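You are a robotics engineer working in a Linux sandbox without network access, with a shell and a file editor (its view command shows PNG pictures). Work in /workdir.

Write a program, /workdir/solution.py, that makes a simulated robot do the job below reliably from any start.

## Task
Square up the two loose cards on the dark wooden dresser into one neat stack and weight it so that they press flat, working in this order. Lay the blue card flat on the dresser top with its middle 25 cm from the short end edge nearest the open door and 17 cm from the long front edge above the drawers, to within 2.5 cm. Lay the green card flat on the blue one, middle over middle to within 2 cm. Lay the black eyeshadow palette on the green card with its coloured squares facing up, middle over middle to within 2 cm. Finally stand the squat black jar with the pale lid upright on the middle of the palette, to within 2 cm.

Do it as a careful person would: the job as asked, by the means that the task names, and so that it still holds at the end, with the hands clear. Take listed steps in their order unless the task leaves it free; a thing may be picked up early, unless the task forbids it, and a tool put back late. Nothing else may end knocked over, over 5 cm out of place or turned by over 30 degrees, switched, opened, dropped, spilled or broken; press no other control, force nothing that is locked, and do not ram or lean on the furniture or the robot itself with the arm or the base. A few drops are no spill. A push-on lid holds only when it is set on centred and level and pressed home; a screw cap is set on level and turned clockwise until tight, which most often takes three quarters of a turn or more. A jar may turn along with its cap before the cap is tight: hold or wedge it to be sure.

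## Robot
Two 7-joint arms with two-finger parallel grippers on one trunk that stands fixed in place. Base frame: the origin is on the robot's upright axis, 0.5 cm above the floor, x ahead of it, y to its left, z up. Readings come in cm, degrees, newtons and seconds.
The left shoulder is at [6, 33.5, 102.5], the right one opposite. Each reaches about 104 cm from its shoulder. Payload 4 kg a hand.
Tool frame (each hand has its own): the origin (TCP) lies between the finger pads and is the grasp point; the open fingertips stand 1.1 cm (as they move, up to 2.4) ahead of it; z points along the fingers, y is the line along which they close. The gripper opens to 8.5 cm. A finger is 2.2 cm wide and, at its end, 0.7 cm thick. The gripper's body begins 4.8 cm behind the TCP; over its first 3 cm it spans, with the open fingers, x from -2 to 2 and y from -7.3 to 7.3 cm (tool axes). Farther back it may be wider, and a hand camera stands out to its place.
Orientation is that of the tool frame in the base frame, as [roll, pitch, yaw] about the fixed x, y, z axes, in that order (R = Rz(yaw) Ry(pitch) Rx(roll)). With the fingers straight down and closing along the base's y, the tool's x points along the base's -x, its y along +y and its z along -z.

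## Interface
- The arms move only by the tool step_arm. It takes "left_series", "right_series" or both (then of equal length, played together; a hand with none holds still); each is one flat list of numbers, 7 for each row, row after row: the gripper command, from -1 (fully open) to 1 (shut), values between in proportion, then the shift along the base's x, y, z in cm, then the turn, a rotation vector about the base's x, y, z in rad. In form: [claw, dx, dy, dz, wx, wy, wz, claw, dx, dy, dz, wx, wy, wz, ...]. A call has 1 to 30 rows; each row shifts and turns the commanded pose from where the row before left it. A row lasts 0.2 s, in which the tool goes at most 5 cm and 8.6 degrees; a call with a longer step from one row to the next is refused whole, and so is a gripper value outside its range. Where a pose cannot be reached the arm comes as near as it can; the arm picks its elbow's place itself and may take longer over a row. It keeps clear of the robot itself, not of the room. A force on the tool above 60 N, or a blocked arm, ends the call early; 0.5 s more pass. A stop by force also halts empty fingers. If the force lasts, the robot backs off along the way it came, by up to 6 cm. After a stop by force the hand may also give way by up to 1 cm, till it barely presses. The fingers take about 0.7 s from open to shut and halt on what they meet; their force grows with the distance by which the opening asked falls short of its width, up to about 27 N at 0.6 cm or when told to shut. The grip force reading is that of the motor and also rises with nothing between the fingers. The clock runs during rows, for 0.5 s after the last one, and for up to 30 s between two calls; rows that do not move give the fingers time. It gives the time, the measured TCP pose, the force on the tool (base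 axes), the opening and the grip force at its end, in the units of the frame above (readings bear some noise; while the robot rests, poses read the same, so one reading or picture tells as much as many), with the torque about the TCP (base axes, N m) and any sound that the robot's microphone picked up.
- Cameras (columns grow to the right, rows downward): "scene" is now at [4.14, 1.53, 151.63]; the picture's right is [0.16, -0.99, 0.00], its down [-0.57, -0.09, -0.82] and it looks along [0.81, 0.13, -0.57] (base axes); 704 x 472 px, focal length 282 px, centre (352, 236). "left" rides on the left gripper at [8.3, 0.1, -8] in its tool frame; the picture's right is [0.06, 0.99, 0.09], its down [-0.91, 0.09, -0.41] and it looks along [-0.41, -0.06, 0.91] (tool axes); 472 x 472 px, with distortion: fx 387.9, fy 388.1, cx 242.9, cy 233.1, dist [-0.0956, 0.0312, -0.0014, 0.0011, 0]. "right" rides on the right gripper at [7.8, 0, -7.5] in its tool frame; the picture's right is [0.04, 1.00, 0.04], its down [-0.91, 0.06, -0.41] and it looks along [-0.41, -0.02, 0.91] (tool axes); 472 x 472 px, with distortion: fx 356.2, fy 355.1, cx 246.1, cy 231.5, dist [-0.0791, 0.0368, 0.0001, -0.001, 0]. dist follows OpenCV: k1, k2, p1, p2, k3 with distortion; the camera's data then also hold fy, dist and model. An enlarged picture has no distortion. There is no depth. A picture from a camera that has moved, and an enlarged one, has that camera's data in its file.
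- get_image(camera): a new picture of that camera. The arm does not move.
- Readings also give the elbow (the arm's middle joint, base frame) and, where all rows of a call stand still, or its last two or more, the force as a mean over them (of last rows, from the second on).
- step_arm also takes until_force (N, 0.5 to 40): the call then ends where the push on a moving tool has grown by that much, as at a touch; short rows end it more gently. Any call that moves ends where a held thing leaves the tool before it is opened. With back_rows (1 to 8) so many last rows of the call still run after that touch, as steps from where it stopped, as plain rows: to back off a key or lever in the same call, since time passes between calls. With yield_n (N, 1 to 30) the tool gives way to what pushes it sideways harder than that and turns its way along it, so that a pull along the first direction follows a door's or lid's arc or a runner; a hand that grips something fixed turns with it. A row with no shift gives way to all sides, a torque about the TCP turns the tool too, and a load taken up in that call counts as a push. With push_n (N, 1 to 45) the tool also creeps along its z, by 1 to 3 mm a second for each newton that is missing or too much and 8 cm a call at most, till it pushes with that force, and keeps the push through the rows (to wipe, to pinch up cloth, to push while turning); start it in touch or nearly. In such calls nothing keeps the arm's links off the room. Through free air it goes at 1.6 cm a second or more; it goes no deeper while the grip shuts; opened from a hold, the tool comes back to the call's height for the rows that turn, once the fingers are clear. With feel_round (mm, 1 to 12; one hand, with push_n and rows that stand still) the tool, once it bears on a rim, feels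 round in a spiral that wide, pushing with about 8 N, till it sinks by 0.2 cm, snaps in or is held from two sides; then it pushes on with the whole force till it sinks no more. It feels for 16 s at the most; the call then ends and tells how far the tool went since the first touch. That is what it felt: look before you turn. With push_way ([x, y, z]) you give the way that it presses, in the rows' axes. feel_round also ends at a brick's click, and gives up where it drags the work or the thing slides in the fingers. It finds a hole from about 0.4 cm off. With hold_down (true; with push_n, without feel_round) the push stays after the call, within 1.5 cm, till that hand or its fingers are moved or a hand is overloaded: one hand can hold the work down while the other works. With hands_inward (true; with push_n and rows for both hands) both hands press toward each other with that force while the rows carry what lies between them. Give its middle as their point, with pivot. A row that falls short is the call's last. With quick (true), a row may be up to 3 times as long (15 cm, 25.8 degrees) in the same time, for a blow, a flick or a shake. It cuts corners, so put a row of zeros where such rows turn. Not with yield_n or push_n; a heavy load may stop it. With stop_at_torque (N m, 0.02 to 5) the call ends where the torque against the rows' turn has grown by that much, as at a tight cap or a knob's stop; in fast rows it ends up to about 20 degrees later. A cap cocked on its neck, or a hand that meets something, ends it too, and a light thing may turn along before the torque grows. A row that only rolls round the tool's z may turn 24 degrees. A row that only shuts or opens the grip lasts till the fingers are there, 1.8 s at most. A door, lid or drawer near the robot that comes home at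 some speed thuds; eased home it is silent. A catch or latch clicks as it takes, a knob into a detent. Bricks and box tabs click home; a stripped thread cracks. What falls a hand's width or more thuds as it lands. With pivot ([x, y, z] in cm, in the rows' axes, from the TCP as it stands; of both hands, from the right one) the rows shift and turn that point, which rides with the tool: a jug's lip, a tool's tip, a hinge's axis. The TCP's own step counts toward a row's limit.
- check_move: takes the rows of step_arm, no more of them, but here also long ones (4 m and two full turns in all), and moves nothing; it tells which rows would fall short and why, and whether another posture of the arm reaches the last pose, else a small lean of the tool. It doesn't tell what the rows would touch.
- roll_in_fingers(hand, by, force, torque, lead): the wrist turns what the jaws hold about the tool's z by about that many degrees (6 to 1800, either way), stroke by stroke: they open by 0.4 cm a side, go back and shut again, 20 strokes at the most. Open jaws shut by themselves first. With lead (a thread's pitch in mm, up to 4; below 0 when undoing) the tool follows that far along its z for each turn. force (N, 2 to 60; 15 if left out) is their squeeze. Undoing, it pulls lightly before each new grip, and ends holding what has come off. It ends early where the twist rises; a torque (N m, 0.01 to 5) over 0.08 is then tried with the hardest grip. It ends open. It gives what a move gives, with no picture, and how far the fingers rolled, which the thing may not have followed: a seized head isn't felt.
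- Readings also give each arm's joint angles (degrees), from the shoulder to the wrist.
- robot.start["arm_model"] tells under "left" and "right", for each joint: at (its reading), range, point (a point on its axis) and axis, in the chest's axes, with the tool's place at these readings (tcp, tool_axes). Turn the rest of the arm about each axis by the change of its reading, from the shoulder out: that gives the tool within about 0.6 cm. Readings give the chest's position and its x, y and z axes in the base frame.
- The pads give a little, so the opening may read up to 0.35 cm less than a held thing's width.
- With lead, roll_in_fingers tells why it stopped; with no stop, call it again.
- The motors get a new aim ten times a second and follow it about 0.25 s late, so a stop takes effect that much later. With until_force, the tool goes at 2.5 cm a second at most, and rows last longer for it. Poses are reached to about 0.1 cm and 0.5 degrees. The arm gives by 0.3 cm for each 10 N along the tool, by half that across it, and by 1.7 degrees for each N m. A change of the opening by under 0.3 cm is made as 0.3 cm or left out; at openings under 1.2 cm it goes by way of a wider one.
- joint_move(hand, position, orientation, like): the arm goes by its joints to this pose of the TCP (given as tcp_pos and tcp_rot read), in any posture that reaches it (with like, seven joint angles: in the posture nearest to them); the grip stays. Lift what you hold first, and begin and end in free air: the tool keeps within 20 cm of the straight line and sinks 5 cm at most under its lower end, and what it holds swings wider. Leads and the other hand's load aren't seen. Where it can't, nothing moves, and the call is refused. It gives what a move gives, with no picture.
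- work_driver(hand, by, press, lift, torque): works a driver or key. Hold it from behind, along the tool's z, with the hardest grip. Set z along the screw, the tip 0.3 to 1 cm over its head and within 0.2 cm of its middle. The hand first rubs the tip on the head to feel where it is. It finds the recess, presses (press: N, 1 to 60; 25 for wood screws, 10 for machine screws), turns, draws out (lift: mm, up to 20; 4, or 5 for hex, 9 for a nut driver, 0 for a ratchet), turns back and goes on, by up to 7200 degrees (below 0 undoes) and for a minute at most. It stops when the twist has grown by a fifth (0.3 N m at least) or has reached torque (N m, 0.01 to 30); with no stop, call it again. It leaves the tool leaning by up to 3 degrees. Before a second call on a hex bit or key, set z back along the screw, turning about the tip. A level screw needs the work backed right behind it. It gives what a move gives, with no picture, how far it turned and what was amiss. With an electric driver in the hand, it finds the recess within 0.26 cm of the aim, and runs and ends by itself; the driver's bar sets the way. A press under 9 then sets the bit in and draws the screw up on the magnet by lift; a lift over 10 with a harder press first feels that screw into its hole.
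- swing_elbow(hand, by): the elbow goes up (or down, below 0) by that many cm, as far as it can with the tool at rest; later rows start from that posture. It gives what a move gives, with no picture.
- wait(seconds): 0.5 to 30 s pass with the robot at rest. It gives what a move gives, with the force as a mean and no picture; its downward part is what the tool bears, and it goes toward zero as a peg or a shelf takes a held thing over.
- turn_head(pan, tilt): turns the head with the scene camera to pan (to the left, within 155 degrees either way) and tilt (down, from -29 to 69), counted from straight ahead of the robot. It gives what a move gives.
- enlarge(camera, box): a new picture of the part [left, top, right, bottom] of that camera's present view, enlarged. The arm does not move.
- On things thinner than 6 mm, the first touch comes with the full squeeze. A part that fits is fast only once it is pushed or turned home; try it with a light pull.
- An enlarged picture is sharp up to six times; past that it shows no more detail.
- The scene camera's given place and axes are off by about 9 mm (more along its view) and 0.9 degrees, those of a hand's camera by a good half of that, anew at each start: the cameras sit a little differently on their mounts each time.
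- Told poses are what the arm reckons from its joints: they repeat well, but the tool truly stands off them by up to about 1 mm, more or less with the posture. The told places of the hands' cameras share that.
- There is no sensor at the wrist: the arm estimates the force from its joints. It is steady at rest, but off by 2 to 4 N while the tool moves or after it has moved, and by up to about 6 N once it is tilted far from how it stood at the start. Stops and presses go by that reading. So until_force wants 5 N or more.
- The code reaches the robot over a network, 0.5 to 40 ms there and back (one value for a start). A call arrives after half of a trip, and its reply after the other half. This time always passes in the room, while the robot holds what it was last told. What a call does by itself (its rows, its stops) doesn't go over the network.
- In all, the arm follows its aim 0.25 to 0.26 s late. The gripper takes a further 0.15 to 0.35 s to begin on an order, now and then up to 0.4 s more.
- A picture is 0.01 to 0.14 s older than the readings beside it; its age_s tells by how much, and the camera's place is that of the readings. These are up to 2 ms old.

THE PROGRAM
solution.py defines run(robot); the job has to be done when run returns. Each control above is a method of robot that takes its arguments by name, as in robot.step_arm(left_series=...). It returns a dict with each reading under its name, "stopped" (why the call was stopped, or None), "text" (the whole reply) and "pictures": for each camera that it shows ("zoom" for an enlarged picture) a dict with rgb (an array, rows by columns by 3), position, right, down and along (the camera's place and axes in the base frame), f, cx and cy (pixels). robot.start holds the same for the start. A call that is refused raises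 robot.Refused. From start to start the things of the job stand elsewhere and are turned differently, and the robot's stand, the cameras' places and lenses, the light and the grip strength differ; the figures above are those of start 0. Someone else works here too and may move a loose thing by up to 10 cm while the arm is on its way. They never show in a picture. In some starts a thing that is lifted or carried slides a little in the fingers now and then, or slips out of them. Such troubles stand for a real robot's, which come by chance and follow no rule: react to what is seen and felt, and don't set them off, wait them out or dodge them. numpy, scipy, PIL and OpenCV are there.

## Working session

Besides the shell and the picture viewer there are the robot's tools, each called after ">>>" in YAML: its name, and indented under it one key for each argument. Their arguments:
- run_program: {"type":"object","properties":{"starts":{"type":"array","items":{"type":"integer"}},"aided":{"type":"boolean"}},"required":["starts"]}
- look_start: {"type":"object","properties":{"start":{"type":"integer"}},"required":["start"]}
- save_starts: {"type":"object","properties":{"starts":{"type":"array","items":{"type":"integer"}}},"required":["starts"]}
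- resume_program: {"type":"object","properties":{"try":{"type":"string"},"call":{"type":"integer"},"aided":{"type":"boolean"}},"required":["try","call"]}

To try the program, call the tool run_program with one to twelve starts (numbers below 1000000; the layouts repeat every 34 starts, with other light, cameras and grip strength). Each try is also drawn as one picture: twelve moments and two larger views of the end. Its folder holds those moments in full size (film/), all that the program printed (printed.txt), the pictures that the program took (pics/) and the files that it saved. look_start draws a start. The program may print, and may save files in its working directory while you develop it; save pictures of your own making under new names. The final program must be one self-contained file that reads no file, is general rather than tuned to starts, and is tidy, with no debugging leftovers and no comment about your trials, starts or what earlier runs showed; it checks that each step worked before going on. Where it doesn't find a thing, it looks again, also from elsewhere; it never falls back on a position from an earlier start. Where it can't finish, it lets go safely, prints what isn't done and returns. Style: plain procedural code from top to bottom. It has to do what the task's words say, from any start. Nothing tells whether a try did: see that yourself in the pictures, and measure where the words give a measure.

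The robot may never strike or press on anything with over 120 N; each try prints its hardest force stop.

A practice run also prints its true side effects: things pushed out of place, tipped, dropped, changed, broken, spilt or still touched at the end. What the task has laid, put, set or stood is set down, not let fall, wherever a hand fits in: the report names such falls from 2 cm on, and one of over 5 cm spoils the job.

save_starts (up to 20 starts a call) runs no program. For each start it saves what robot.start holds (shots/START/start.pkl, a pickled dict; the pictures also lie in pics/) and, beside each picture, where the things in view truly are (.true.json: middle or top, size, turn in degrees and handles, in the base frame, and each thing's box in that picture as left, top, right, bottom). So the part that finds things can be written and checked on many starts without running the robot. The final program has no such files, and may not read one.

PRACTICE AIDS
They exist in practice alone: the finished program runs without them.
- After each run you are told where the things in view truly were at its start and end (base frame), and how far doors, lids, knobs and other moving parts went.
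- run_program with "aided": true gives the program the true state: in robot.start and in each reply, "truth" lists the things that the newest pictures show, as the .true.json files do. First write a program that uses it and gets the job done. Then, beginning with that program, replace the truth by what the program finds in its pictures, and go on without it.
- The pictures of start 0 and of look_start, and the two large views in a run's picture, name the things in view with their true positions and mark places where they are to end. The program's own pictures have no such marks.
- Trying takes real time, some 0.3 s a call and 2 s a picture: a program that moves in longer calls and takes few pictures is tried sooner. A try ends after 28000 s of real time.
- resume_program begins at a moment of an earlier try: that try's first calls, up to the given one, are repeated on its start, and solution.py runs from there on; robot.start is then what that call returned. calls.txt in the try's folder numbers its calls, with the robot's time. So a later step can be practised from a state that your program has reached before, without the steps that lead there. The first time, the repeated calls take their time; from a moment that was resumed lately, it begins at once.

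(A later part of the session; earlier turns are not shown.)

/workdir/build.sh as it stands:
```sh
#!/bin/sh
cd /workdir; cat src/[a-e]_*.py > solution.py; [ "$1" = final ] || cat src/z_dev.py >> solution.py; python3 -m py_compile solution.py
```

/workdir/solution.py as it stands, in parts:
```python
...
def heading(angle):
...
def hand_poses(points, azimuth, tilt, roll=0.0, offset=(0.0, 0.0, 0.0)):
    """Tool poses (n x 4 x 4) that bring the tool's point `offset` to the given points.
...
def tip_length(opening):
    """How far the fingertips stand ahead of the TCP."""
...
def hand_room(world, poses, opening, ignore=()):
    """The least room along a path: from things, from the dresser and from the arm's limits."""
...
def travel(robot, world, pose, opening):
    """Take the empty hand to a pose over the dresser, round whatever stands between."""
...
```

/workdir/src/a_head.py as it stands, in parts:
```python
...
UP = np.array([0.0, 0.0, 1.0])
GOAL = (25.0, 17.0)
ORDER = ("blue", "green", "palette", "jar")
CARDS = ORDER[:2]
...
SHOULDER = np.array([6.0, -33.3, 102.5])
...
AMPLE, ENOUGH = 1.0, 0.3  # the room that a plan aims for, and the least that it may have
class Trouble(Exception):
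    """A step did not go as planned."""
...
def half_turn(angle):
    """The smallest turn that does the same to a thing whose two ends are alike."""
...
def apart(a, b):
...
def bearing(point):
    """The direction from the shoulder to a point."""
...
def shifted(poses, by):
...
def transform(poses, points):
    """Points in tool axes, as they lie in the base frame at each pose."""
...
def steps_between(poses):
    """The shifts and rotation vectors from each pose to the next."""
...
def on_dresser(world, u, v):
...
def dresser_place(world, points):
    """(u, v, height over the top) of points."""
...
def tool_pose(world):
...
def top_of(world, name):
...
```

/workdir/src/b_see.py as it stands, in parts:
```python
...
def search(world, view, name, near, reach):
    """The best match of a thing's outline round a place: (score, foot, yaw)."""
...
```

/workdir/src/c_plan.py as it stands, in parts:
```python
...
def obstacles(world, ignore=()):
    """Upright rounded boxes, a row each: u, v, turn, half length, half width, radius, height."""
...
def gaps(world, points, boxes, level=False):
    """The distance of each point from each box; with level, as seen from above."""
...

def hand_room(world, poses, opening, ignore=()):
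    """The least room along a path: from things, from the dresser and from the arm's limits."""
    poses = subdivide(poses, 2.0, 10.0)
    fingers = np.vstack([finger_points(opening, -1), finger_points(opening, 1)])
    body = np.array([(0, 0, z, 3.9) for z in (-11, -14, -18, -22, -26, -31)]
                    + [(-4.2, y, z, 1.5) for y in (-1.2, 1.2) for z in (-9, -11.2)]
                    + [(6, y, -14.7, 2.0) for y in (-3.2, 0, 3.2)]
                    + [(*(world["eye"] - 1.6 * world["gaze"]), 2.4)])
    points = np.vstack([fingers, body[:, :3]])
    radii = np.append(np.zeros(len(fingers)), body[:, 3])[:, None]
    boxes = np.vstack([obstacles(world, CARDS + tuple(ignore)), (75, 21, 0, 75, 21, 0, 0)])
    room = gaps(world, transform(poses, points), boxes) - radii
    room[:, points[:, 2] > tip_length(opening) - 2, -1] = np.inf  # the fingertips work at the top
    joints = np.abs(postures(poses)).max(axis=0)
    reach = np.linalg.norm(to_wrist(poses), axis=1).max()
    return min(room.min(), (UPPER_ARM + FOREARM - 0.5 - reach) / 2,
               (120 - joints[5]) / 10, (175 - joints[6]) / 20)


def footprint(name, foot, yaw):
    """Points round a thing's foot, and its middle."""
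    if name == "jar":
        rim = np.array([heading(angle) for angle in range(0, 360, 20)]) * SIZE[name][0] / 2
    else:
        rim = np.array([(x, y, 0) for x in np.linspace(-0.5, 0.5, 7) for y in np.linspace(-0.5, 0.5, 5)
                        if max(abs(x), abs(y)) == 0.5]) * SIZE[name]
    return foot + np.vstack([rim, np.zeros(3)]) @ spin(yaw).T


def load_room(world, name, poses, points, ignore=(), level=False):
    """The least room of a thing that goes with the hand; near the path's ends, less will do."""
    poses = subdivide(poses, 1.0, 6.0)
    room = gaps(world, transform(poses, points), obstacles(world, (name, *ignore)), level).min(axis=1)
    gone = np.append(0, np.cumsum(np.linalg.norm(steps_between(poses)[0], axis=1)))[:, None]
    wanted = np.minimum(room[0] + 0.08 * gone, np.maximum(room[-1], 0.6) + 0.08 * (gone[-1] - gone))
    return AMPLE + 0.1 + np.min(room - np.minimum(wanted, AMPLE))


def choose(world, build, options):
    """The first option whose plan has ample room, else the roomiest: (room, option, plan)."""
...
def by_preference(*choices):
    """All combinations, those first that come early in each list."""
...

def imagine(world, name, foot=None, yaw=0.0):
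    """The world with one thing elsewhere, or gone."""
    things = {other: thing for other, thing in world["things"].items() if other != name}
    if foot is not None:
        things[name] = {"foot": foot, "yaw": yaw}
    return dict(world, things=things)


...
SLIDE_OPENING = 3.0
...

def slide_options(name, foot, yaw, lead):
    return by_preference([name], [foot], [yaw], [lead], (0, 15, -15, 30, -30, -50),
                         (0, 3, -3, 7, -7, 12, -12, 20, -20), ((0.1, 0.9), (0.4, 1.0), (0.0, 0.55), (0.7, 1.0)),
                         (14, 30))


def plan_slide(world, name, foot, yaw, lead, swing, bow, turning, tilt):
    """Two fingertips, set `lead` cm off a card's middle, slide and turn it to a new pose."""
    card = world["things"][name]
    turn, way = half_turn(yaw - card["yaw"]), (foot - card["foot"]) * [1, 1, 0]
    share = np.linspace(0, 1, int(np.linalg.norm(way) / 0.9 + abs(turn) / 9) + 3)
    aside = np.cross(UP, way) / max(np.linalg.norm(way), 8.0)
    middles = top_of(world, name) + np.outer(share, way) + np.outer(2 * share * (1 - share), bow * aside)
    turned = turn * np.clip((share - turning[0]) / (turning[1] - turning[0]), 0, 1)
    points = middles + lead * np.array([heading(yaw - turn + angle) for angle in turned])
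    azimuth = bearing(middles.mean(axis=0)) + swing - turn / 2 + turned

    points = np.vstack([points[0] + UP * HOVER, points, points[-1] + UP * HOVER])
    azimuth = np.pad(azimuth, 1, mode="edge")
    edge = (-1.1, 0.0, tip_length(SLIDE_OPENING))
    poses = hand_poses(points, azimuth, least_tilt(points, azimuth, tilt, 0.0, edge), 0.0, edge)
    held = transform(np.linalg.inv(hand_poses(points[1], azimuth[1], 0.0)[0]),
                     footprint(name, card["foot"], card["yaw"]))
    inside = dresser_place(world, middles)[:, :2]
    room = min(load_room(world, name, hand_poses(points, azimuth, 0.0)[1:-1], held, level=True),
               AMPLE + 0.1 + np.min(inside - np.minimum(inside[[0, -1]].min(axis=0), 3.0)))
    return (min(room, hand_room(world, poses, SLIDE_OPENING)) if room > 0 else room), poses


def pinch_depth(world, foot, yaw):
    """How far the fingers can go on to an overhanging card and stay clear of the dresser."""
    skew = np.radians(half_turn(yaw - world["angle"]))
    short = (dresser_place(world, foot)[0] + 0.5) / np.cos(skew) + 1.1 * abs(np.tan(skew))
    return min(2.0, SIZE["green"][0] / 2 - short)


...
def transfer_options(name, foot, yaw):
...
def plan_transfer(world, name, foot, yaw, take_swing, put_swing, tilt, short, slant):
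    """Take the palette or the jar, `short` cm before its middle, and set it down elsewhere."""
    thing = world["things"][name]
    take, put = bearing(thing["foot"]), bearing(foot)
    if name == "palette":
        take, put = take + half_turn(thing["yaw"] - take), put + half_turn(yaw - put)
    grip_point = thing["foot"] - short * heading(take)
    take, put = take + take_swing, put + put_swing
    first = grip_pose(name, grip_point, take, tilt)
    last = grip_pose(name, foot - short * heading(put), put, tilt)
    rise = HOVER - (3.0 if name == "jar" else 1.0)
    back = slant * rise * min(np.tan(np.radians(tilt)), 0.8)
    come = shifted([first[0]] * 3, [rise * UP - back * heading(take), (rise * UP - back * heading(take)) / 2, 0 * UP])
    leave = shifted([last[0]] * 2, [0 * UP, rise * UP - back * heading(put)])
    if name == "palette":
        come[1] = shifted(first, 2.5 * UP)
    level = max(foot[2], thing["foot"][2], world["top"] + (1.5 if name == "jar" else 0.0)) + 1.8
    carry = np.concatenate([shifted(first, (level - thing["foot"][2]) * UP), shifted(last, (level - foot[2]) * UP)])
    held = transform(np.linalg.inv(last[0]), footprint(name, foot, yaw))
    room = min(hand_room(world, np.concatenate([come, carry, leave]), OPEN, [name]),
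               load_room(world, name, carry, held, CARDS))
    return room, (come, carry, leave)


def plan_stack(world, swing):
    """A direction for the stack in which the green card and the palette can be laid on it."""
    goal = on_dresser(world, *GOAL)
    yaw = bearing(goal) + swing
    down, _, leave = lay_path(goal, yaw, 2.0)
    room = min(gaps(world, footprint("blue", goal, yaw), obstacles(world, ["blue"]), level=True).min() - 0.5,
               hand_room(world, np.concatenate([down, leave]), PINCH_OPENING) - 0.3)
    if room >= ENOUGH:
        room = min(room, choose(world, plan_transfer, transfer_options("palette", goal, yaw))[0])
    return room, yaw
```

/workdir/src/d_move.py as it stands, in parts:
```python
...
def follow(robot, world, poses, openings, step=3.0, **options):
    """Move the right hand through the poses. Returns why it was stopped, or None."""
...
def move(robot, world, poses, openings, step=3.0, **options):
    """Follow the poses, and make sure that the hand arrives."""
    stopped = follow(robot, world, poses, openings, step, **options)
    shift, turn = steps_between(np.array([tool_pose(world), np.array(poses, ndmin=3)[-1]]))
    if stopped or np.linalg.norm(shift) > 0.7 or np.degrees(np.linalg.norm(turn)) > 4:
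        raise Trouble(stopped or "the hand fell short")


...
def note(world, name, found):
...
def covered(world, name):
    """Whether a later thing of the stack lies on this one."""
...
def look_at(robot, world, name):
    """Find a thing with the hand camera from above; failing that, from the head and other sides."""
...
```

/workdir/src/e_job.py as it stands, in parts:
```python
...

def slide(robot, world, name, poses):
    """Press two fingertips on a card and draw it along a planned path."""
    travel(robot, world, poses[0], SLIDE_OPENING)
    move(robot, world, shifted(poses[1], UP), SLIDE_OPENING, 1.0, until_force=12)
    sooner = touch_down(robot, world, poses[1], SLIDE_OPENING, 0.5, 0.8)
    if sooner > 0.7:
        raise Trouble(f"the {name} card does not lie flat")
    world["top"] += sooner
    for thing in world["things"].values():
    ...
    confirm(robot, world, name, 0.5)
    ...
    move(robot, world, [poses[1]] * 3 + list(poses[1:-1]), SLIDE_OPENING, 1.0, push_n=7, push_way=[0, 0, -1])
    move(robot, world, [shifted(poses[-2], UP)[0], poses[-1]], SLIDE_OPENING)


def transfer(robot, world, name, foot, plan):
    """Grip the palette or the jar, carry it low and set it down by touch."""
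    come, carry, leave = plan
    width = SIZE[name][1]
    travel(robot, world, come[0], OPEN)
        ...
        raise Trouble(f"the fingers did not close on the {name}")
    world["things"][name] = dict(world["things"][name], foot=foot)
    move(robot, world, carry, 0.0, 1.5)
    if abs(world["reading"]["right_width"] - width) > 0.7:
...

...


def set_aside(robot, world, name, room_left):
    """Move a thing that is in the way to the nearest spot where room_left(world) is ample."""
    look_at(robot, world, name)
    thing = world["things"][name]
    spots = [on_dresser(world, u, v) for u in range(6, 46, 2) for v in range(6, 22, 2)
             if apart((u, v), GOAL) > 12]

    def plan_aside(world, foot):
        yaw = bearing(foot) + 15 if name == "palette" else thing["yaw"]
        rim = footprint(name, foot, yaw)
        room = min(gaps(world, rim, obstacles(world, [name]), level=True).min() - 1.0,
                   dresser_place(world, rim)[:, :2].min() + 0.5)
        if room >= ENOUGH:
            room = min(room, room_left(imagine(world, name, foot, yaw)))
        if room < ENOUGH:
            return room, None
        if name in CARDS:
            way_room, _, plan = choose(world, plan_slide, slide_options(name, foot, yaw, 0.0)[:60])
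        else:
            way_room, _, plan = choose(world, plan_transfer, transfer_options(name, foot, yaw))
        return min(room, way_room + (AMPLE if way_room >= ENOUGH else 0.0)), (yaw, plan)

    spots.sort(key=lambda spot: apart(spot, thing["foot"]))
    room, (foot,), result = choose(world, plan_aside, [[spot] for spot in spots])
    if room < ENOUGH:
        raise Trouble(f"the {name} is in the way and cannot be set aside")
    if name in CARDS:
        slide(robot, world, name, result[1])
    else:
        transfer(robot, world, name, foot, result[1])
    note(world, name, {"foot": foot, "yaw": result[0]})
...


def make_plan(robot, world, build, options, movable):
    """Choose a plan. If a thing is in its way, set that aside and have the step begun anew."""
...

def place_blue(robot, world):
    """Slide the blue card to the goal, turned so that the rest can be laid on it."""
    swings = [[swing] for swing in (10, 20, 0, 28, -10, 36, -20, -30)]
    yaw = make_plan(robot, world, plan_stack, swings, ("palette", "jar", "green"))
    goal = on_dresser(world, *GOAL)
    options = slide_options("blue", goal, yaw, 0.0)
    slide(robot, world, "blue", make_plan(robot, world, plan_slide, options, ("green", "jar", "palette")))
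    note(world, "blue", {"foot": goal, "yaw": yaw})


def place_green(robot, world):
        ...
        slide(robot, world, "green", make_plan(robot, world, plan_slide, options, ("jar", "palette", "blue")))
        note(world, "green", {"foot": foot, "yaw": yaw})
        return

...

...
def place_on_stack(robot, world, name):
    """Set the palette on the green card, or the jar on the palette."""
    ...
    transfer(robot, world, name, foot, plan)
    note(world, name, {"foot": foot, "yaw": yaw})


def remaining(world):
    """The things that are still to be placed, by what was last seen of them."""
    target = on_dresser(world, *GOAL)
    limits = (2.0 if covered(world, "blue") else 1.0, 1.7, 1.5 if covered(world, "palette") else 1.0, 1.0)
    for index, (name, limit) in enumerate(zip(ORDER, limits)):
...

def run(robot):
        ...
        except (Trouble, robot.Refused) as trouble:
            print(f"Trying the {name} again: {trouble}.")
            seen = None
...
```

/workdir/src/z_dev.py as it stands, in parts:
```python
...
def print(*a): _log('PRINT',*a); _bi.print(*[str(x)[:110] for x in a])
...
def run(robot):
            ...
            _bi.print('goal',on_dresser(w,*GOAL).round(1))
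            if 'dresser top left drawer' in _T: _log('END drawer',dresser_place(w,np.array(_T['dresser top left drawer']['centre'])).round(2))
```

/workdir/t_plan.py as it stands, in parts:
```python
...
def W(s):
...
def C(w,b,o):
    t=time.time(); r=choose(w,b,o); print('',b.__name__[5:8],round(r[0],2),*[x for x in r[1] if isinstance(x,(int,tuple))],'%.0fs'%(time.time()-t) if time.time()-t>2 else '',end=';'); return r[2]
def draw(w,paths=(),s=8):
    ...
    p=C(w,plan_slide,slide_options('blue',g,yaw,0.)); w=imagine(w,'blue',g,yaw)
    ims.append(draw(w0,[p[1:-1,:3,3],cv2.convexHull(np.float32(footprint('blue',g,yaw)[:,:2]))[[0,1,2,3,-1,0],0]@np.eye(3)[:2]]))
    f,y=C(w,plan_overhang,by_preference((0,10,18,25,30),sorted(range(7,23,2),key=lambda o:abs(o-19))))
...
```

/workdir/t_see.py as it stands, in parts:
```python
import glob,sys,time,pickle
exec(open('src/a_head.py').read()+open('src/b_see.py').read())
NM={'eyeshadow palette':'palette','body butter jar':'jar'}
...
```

```bash
cd /workdir && python3 - <<'EOF'
import re
def sub(f,a,b):
    s=open(f).read(); assert s.count(a)==1,(f,a,s.count(a)); open(f,'w').write(s.replace(a,b))
sub('src/c_plan.py','''def slide_options(name, foot, yaw, lead):
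    return by_preference([name], [foot], [yaw], [lead], (0, 15, -15, 30, -30, -50),
                         (0, 3, -3, 7, -7, 12, -12, 20, -20), ((0.1, 0.9), (0.4, 1.0), (0.0, 0.55), (0.7, 1.0)),
                         (14, 30))


def plan_slide(''','''def plan_stroke(''')
sub('src/c_plan.py','''def pinch_depth(''','''def best_stroke(world, name, foot, yaw, lead):
    card = world["things"][name]
    bows = [bow for bow in (0, 3, -3, 7, -7, 12, -12, 20, -20) if abs(bow) <= 3 + apart(card["foot"], foot)]
    turnings = ((0.1, 0.9), (0.4, 1.0), (0.0, 0.55), (0.7, 1.0))[:1 if yaw == card["yaw"] else 4]
    options = by_preference([name], [foot], [yaw], [lead], (0, 15, -15, 30, -30, -50), bows, turnings, (14, 30))
    room, _, poses = choose(world, plan_stroke, options)
    return room, (poses, foot, yaw)


def plan_slide(world, name, foot, yaw, lead, share):
    """The next stroke of a card toward a pose, if it goes `share` of the way before it is turned."""
    card = world["things"][name]
    stop = card["foot"] + share * (foot - card["foot"])
    room, stroke = best_stroke(imagine(world, name, stop, card["yaw"]), name, foot, yaw, lead)
    if share and room >= ENOUGH:
        first_room, stroke = best_stroke(world, name, stop, card["yaw"], lead)
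        room = min(room, first_room) if apart(stop, card["foot"]) > 2 else 0.0
    return room, stroke


def slide_options(name, foot, yaw, lead):
    return [[name, foot, yaw, lead, share] for share in (0.0, 0.8, 0.5, 1.0)]


def pinch_depth(''')
sub('src/c_plan.py','''        room = min(room, choose(world, plan_transfer, transfer_options("palette", goal, yaw))[0])''',
'''        options = transfer_options("palette", goal, yaw)[:60]
        room = min(room, choose(imagine(world, "palette", goal, yaw), plan_transfer, options)[0])''')
sub('src/d_move.py','''    stopped = follow(robot, world, poses, openings, step, **options)
    shift, turn = steps_between(np.array([tool_pose(world), np.array(poses, ndmin=3)[-1]]))
    if stopped or np.linalg.norm(shift) > 0.7 or np.degrees(np.linalg.norm(turn)) > 4:
        raise Trouble(stopped or "the hand fell short")
''','''    for _ in range(2):
        stopped = follow(robot, world, poses, openings, step, **options)
        if stopped:
            raise Trouble(stopped)
        poses, openings = np.array(poses, ndmin=3)[-1], np.ravel(openings)[-1]
        shift, turn = steps_between(np.array([tool_pose(world), poses]))
        if np.linalg.norm(shift) < 0.7 and np.degrees(np.linalg.norm(turn)) < 4:
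            return
    raise Trouble("the hand fell short")
''')
sub('src/e_job.py','''def slide(robot, world, name, poses):
    """Press two fingertips on a card and draw it along a planned path."""
''','''def slide(robot, world, name, stroke):
    """Press two fingertips on a card and draw it along a planned path."""
    poses, foot, yaw = stroke
''')
sub('src/e_job.py','''    move(robot, world, [shifted(poses[-2], UP)[0], poses[-1]], SLIDE_OPENING)
''','''    note(world, name, {"foot": foot, "yaw": yaw})
    move(robot, world, [shifted(poses[-2], 2 * UP)[0], poses[-1]], SLIDE_OPENING)
''')
sub('src/e_job.py','slide_options(name, foot, yaw, 0.0)[:60]','slide_options(name, foot, yaw, 0.0)[:1]')
sub('src/e_job.py','''    note(world, "blue", {"foot": goal, "yaw": yaw})
''','')
sub('src/e_job.py','''        note(world, "green", {"foot": foot, "yaw": yaw})
        return''','''        return''')
sub('src/e_job.py','''    yaw = make_plan(robot, world, plan_stack, swings, ("palette", "jar", "green"))
    goal = on_dresser(world, *GOAL)
    options = slide_options("blue", goal, yaw, 0.0)''','''    world["stack_yaw"] = make_plan(robot, world, plan_stack, swings, ("palette", "jar", "green"))
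    options = slide_options("blue", on_dresser(world, *GOAL), world["stack_yaw"], 0.0)''')
sub('src/e_job.py','''    target = on_dresser(world, *GOAL)
    limits''','''    target, yaw = on_dresser(world, *GOAL), world["things"]["blue"]["yaw"]
    if abs(half_turn(yaw - world.get("stack_yaw", yaw + 90))) > 8 and not covered(world, "blue"):
        return ORDER
    limits''')
sub('t_plan.py',"p[1:-1,:3,3]","p[0][1:-1,:3,3]")
sub('t_plan.py',"isinstance(x,(int,tuple))","type(x) in(int,tuple,float)")
EOF
cat > sub.py <<'EOF'
def sub(f,a,b):
    f={'a':'src/a_head.py','b':'src/b_see.py','c':'src/c_plan.py','d':'src/d_move.py','e':'src/e_job.py','z':'src/z_dev.py'}.get(f,f)
    s=open(f).read(); assert s.count(a)==1,(f,a[:60],s.count(a)); open(f,'w').write(s.replace(a,b))
EOF
cat > t_job.py <<'EOF'
"""offline dry run of the job logic with ideal actions"""
import t_plan as T
from t_plan import *
def dry(w,verbose=True):
    out=[]; rooms=[]
    uv=lambda f:'(%.0f,%.0f)'%tuple(dresser_place(w,f)[:2])
    T.look_at=lambda *a:None
    def sl(r,w,n,s): out.append('slide %s%s'%(n[0],uv(s[1]))); note(w,n,dict(foot=s[1],yaw=s[2]))
    def tr(r,w,n,f,p): out.append('move %s%s t%.0f'%(n[0],uv(f),np.degrees(np.arccos(-p[0][0,2,2]))))
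    T.slide,T.transfer=sl,tr
    for n in('move','set_opening','swing_to','head_view','travel','hand_view'): setattr(T,n,lambda *a,**k:None)
    if hasattr(T,'lay_green'): T.lay_green=lambda r,w,p,c:(out.append('lay'),note(w,'green',w['things']['blue']))
    T.find=lambda w,v,n,near,r:dict(foot=near)
    t=time.time(); ok=False
    for k in range(16):
        left=remaining(w)
        if not left: ok=True; break
        try: {'blue':place_blue,'green':place_green}.get(left[0],lambda r,w:place_on_stack(r,w,left[0]))(None,w)
        except Trouble as e:
            if 'had to' not in str(e): out.append('!!%s: %s'%(left[0],e)); break
    return ok,'; '.join(out)+' %.0fs'%(time.time()-t)
if __name__=='__main__':
    for s in map(int,sys.argv[1:]): print(s,*dry(W(s)))
EOF
python3 t_plan.py 1 7 22; echo; python3 t_job.py 0 1 2 4 7 9 22
```

```text
 1 sta 1.21 10 ; sli 1.02 28.799955758691365 0.0 0.8 ; ove 1.24 25 19 ; sli 1.1 -18.200000000000003 1.3 0.0 ; car 1.59 -18.200000000000003 1.4 0 (0.1, 1.0) ; tra 1.34 28.799955758691365 0 0 24 0.0 0.4 ; tra 1.62 28.799955758691365 0 0 25 0.0 1.0 ;
 7 sta 1.03 10 ; sli 0.18 30.841415817859296 0.0 0.0 2s; ove 1.3 18 17 ; sli 1.1 -20.549999999999997 1.3 0.0 ; car 1.59 -20.549999999999997 2.0 1.4 0 (0.1, 1.0) ; tra 1.03 30.841415817859296 0 0 33 2.0 0.4 ; tra 1.09 30.841415817859296 0 0 31 0.0 1.0 ;
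 22 sta 0.99 20 ; sli 0.59 26.22530201739272 0.0 0.0 ; ove 0.86 18 21 ; sli 1.03 -33.75 1.3 0.8 ; car 0.79 -33.75 2.0 1.4 0 (0.1, 1.0) ; tra 1.79 26.22530201739272 0 0 24 0.0 0.4 ; tra 2.1 26.22530201739272 0 0 22 0.0 1.0 ;
0 False !!blue: there is no room for the hand 0s
1 True slide b(21,17); slide b(25,17); slide g(1,19); move p(25,17) t24; move j(25,17) t25 1s
2 True move p(36,12) t27; slide b(25,17); slide b(25,17); slide g(1,19); move p(25,17) t24; move j(25,17) t22 2s
4 True move p(34,8) t24; slide b(25,17); slide g(1,19); move p(25,17) t24; move j(25,17) t22 3s
7 False !!blue: the green is in the way and cannot be set aside 28s
9 True move p(34,8) t24; slide b(25,17); slide g(2,18); slide g(1,17); move p(25,17) t27; move j(25,17) t31 1s
22 True slide b(25,17); slide g(2,21); slide g(1,21); move p(25,17) t24; move j(25,17) t22 3s
```

```bash
cd /workdir && cat >> t_plan.py <<'EOF'
def explain(w,build,option):
    import inspect
    src=open('src/c_plan.py').read(); src=src[src.index('def hand_room'):src.index('def footprint')]
    src=src.replace('    return min(room.min()',"    i=np.unravel_index(room.argmin(),room.shape); print('   hand %.2f pose %d/%d pt'%(room.min(),i[0],len(poses)),points[i[1]].round(1),'at',dresser_place(world,transform(poses,points)[i[:2]]).round(1),'box',boxes[i[2]][[0,1,6]].round(1),'reach %.1f'%reach,'j',joints[5:].round(),'tilt %.0f'%np.degrees(np.arccos(-poses[i[0],2,2])))\n    return min(room.min()")
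    g=globals(); old=g['hand_room'],g['load_room']; exec(src,g)
    g['load_room']=lambda *a,**k:(print('   load %.2f'%old[1](*a,**k),end=''),old[1](*a,**k))[1]
    r=build(w,*option); g['hand_room'],g['load_room']=old; return r
EOF
cat > d.py <<'EOF'
from t_plan import *
w=W(7); g=on_dresser(w,*GOAL); b=w['things']['blue']
for sw in (0,15,30,-15):
    explain(w,plan_stroke,['blue',g,b['yaw'],0.,sw,0,(.1,.9),14])
w=W(0); g=on_dresser(w,*GOAL)
for sw in (10,20,0,-10,-20): print(sw,explain(imagine(w,'palette'),plan_stack,[sw])[0]) if 0 else print(sw,plan_stack(imagine(w,'palette'),sw)[0])
r,o,_=choose(w,plan_transfer,transfer_options('palette',on_dresser(w,32,6),30.)); print(r,o[3:]); explain(w,plan_transfer,o)
explain(imagine(w,'palette'),plan_stack,[0])
EOF
python3 d.py | head -20
```

```text
   load 0.60   hand 0.28 pose 23/36 pt [-4.2 -1.2 -9. ] at [15.5 10.2  8.8] box [13.4  6.6  7.1] reach 70.0 j [69. 20.] tilt 27
   load 0.60   hand 0.19 pose 22/36 pt [-4.2 -1.2 -9. ] at [16.5  9.1  8.8] box [13.4  6.6  7.1] reach 70.0 j [68. 22.] tilt 27
   load 0.60   hand -0.10 pose 20/36 pt [-4.2 -1.2 -9. ] at [16.8  8.4  8.5] box [13.4  6.6  7.1] reach 70.0 j [67. 55.] tilt 29
   load 0.60   hand 0.18 pose 24/36 pt [-4.2  1.2 -9. ] at [16.5  9.8  8.6] box [13.4  6.6  7.1] reach 70.0 j [70. 38.] tilt 28
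10 -1.8968572601556912
20 -2.0461737387414485
0 -1.7537116885834962
-10 -0.38755043868266686
-20 -1.8297843490474655
0.6634682818178561 [-25, 0, 57, 2.0, 0.4]
   hand 2.10 pose 7/20 pt [-2.  -6.  -2.7] at [24.7 11.7  2.1] box [75. 21.  0.] reach 71.7 j [ 37. 124.] tilt 57
   load 10.27   hand -1.45 pose 13/20 pt [-1.5 -6.7 -7.6] at [11.6  8.1  5.6] box [12.2  6.   7.1] reach 69.4 j [40. 73.] tilt 37
```

```bash
cd /workdir && python3 - <<'EOF'
from sub import sub
sub('c','''    aside = np.cross(UP, way) / max(np.linalg.norm(way), 8.0)
    middles = top_of(world, name) + np.outer(share, way) + np.outer(2 * share * (1 - share), bow * aside)
    turned = turn * np.clip((share - turning[0]) / (turning[1] - turning[0]), 0, 1)
''','''    aside = np.cross(UP, way) / max(np.linalg.norm(way), 8.0)
    bend = np.clip((share - turning[0]) / (turning[1] - turning[0]), 0, 1)
    middles = top_of(world, name) + np.outer(share, way) + np.outer(2 * bend * (1 - bend), bow * aside)
    turned = turn * bend
''')
sub('c','''    turnings = ((0.1, 0.9), (0.4, 1.0), (0.0, 0.55), (0.7, 1.0))[:1 if yaw == card["yaw"] else 4]
''','''    turnings = ((0.0, 1.0), (0.35, 1.0), (0.0, 0.55), (0.7, 1.0))
''')
sub('c','''def imagine(world, name, foot=None, yaw=0.0):
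    """The world with one thing elsewhere, or gone."""
    things = {other: thing for other, thing in world["things"].items() if other != name}
    if foot is not None:
        things[name] = {"foot": foot, "yaw": yaw}
    return dict(world, things=things)
''','''def imagine(world, name, foot, yaw):
    """The world with one thing elsewhere."""
    return dict(world, things={**world["things"], name: {"foot": foot, "yaw": yaw}})


def without(world, names):
    """The world with some things gone."""
    return dict(world, things={name: thing for name, thing in world["things"].items() if name not in names})
''')
s=open('src/e_job.py').read()
a=s.index('def set_aside'); b=s.index('def place_blue')
s=s[:a]+'''def set_aside(robot, world, name, room_left):
    """Move a thing to the nearest spot where room_left(world) is ample. Returns whether there was one."""
    look_at(robot, world, name)
    spots = [on_dresser(world, u, v) for u in np.arange(5, 46, 2.5) for v in np.arange(5.5, 21, 2.5)
             if apart((u, v), GOAL) > 12]
    spots.sort(key=lambda spot: apart(spot, world["things"][name]["foot"]))
    room, _, plan = choose(world, plan_aside, [[name, spot, room_left] for spot in spots])
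    if room >= ENOUGH:
        (slide if name in CARDS else transfer)(robot, world, name, plan)
        look_at(robot, world, name)
    return room >= ENOUGH


def make_plan(robot, world, build, options, movable):
    """Choose a plan. If things are in its way, set one aside and have the step begun anew."""
    for count in range(len(movable) + 1):
        for names in itertools.combinations(movable, count):
            room, option, plan = choose(without(world, names), build, options)
            if room >= ENOUGH and not names:
                return plan

            def room_left(changed):
                return build(without(changed, names[1:]), *option)[0] + max(0, AMPLE + 0.01 - room)

            if room >= ENOUGH and set_aside(robot, world, names[0], room_left):
                raise Trouble(f"the {names[0]} had to be set aside")
    raise Trouble("there is no room for the hand")


'''+s[b:]
open('src/e_job.py','w').write(s)
sub('e','''def transfer(robot, world, name, foot, plan):''','''def transfer(robot, world, name, plan):''')
sub('e','''    come, carry, leave = plan
''','''    (come, carry, leave), foot, yaw = plan
''')
sub('e','''    world["things"][name] = dict(world["things"][name], foot=foot)
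''','''    note(world, name, {"foot": foot, "yaw": yaw})
''')
sub('e','''    transfer(robot, world, name, foot, plan)
    note(world, name, {"foot": foot, "yaw": yaw})
''','''    transfer(robot, world, name, plan)
''')
sub('c','''    return room, (come, carry, leave)
''','''    return room, ((come, carry, leave), foot, yaw)


def plan_aside(world, name, foot, room_left):
    """Move a thing to a free spot, from where it leaves room_left(world) to the work at hand."""
    yaw = bearing(foot) + 15 if name == "palette" else world["things"][name]["yaw"]
    rim = footprint(name, foot, yaw)
    room = min(gaps(world, rim, obstacles(world, [name]), level=True).min() - 1.0,
               dresser_place(world, rim)[:, :2].min() + 0.5)
    if room >= ENOUGH:
        room = min(room, room_left(imagine(world, name, foot, yaw)))
    if room < ENOUGH:
        return room, None
    if name in CARDS:
        way_room, plan = best_stroke(world, name, foot, yaw, 0.0)
    else:
        way_room, _, plan = choose(world, plan_transfer, transfer_options(name, foot, yaw))
    return (room if way_room >= ENOUGH else way_room), plan
''')
sub('t_job.py',"def tr(r,w,n,f,p): out.append('move %s%s t%.0f'%(n[0],uv(f),np.degrees(np.arccos(-p[0][0,2,2]))))","def tr(r,w,n,p): out.append('move %s%s t%.0f'%(n[0],uv(p[1]),np.degrees(np.arccos(-p[0][0][0,2,2])))); note(w,n,dict(foot=p[1],yaw=p[2]))")
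EOF
python3 t_job.py 0 1 2 4 7 9 22
cat > lg.py <<'EOF'
"""compact digest of a run: lg.py RUNNO [start [from to]]"""
import sys,glob,re
run=sys.argv[1]
if len(sys.argv)>3:
    L=open(glob.glob(f'runs/{run}_start{sys.argv[2]}/log.txt')[0]).read().splitlines(); on=False
    for l in L:
        m=re.match(r'#(\d+)',l)
        if m: on=int(sys.argv[3])<=int(m[1])<=int(sys.argv[4])
        if on and (len(sys.argv)>5 or not re.search(r'r1\.5|r12 NONE',l)): print(re.sub(' +',' ',re.sub(r'stopped in row|step_arm|\(right hand\)|\(\d+\.\ds\)|,|\[\]| q \[.*?\]' if len(sys.argv)<7 else ',','',l))[:170])
else:
  for f in sorted(glob.glob(f'runs/{run}_start{sys.argv[2] if len(sys.argv)>2 else "*"}/log.txt')):
    out=[]; n=0; last={}
    for l in open(f):
        m=re.match(r'#(\d+)',l)
        if m: n=int(m[1])
        if l.startswith('PRINT') and 'Done' not in l: out.append('#%d %s'%(n,l[6:].strip().replace('Trying the ','').replace(' again','')[:90]))
        m=re.search(r'choose plan_(slide|carry|overhang|view|detour|aside) (\S+)',l)
        if m and float(m[2])<0.5: out.append('%s=%s'%(m[1],m[2]))
        m=re.search(r'touch_down (\S+)',l)
        if m and abs(float(m[1]))>0.25: out.append('#%d touch %s'%(n,m[1]))
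        if l.startswith('END drawer'): out.append(l[4:].strip())
    print(f.split('start')[1][:-8],'|','; '.join(out))
EOF
./build.sh
```

```text
0 True move p(38,13) t60; move j(5,6) t22; slide b(25,17); slide g(1,21); move p(25,17) t57; move j(25,17) t37 2s
1 True slide b(21,17); slide b(25,17); slide g(1,19); move p(25,17) t24; move j(25,17) t25 1s
2 True move p(38,16) t30; slide b(25,17); slide b(25,17); slide g(1,19); move p(25,17) t30; move j(25,17) t22 3s
4 True move p(35,8) t24; slide b(25,17); slide g(1,19); move p(25,17) t24; move j(25,17) t22 2s
7 True move j(40,18) t49; slide b(25,17); slide g(1,17); move p(25,17) t33; move j(25,17) t49 19s
9 True move p(35,8) t24; slide b(25,17); slide g(2,18); slide g(1,17); move p(25,17) t27; move j(25,17) t31 2s
22 True slide b(15,15); slide b(20,16); slide b(25,17); slide g(2,21); slide g(1,21); move p(25,17) t24; move j(25,17) t22 5s
```

```bash
cd /workdir && cat > x_hull.py <<'EOF'

def place_blue(robot, world):
    look_at(robot, world, 'jar'); j=world['things']['jar']['foot']; edge=(-1.1,0.0,tip_length(3.0))
    for tilt,back,side in ((32,8.5,0),(40,9,0),(50,10,0),(55,17,0),(36,5,7.5),(50,6,7.5)):
        az=bearing(j)-5; p=j+back*heading(az)+side*heading(az-90)+0.4*UP
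        pose=hand_poses(p,az,tilt,0.0,edge)[0]
        travel(robot,world,shifted(pose,7*UP)[0],3.0)
        st=follow(robot,world,pose,3.0,0.2,until_force=5)
        q=tool_pose(world)
        print(tilt,back,side,bool(st),'dz %.2f'%(q[2,3]-pose[2,3]),'model %.2f'%hand_room(without(world,['palette']),q[None],3.0))
        move(robot,world,shifted(pose,7*UP),3.0)
    raise SystemExit
_r2=run
def run(robot):
    try: _r2(robot)
    except SystemExit: pass
EOF
./build.sh; cat x_hull.py >> solution.py
```

```text
(no output)
```

>>> run_program:
  starts: [1]
  aided: true

```text
start 1: the program ran to its end; ended at 95 s after 44 calls; force stops 0; side effects: none; picture: runs/011_start1/film.png
truly, at the start (base frame, cm): expired card middle [68.8, 5.9, 78.1], turned -130.0 degrees; expired card middle [73.9, 10.8, 78.1], turned -138.0 degrees; eyeshadow palette middle [81.1, -20.4, 78.7], turned -129.0 degrees; body butter jar middle [67.9, -5.9, 81.5], turned -118.0 degrees; lid middle [67.9, -5.9, 84.5], turned -118.0 degrees; lipstick middle [78.6, 16.4, 82.7], turned -103.0 degrees; lipstick pouch middle [78.3, 15.7, 81.0], turned -103.0 degrees; body lotion tube middle [86.8, 7.2, 87.3], turned -106.0 degrees; shower cap middle [85.5, 22.8, 82.7], turned -133.0 degrees; hair tint bowl middle [85.8, 22.9, 80.9], turned -133.0 degrees
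truly, at the end (base frame, cm): expired card middle [68.8, 5.9, 78.1], turned -130.0 degrees; expired card middle [73.9, 10.8, 78.1], turned -138.0 degrees; eyeshadow palette middle [81.1, -20.4, 78.7], turned -129.0 degrees; body butter jar middle [67.7, -5.9, 81.5], turned -118.0 degrees; lid middle [67.7, -5.9, 84.5], turned -118.0 degrees; body lotion tube middle [86.8, 7.2, 87.3], turned -106.0 degrees; lipstick pouch middle [78.3, 15.7, 81.0], turned -103.0 degrees; lipstick middle [78.6, 16.4, 82.7], turned -103.0 degrees; dresser top left drawer middle [86.6, -15.4, 62.2], slid to 0.0 (shut 0.0, open 30.6); cloth basket middle [110.1, -12.5, 81.7], turned -133.0 degrees; shower cap middle [85.5, 22.8, 82.7], turned -133.0 degrees; hair tint bowl middle [85.8, 22.9, 80.9], turned -133.0 degrees; paper bag middle [107.0, -34.9, 95.7], turned -133.0 degrees
truly, parts that move: dresser top left drawer slides from 0 (shut) to 306 (open) mm: 0 at the start, 0 to 0 on the way, 0 at the end; dresser middle left drawer slides from 0 (shut) to 306 (open) mm: 0 at the start, 0 to 0 on the way, 0 at the end
32 8.5 0 False dz -0.06 model -0.30
40 9 0 True dz 1.10 model -0.38
50 10 0 True dz 2.95 model -0.31
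55 17 0 True dz 2.30 model -0.49
36 5 7.5 True dz 2.69 model 0.49
50 6 7.5 True dz 3.36 model 0.11
goal [83.5 -6.8 78.2]
```

```bash
cd /workdir && python3 - <<'EOF'
from sub import sub
sub('a','''               (1.1, inner, tip - 3.7), (1.95, inner + 1.7, tip - 3.8),
               (1.5, (inner + 1.7 + knuckle) / 2, (tip - 9.4) / 2),
               (1.5, knuckle, -5.6), (1.5, knuckle, -7.6), (1.95, 0.6, -4.8)]''','''               (1.1, inner, tip - 3.7), (1.95, inner + 1.7, tip - 3.8),
               *np.linspace((1.5, inner + 2.2, tip - 3.8), (1.5, knuckle, -5.6), 5),
               (1.5, knuckle, -7.6), (1.95, 0.6, -4.8)]''')
sub('c','''[(-4.2, y, z, 1.5) for''','''[(-4.2, y, z, 1.2) for''')
sub('e','''    spots.sort(key=lambda spot: apart(spot, world["things"][name]["foot"]))''','''    spots.sort(key=lambda spot: apart(spot, world["things"][name]["foot"]) + 2 * max(apart(spot, SHOULDER), 82))''')
EOF
cat > d.py <<'EOF'
from t_plan import *
w=without(W(1),['palette']); j=w['things']['jar']['foot']; edge=(-1.1,0.0,tip_length(3.0))
for tilt,back,side,dz in ((32,8.5,0,-.06),(40,9,0,1.1),(50,10,0,2.95),(55,17,0,2.3),(36,5,7.5,2.69),(50,6,7.5,3.36)):
    az=bearing(j)-5; p=j+back*heading(az)+side*heading(az-90)+(0.4+dz)*UP
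    print(round(hand_room(w,hand_poses(p,az,tilt,0.0,edge),3.),2),end=' ')
EOF
python3 d.py; echo; python3 t_job.py 0 1 2 4 7 9 22; ./build.sh
```

```text
0.01 -0.11 -0.04 -0.23 -0.24 -0.13 
0 True move p(35,8) t60; move j(5,6) t22; slide b(25,17); slide g(1,21); move p(25,17) t45; move j(25,17) t37 3s
1 True slide b(21,17); slide b(25,17); slide g(1,19); move p(25,17) t24; move j(25,17) t25 1s
2 True move p(35,8) t27; slide b(25,17); slide b(25,17); slide g(1,19); move p(25,17) t24; move j(25,17) t22 3s
4 True move p(35,8) t24; slide b(25,17); slide g(1,19); move p(25,17) t24; move j(25,17) t22 2s
7 True slide b(25,17); slide b(25,17); slide g(1,17); move p(25,17) t33; move j(25,17) t31 5s
9 True move p(35,8) t24; slide b(25,17); slide g(2,18); slide g(1,17); move p(25,17) t27; move j(25,17) t31 2s
22 True slide b(15,15); slide b(20,16); slide b(25,17); slide g(2,21); slide g(1,21); move p(25,17) t24; move j(25,17) t22 5s
```

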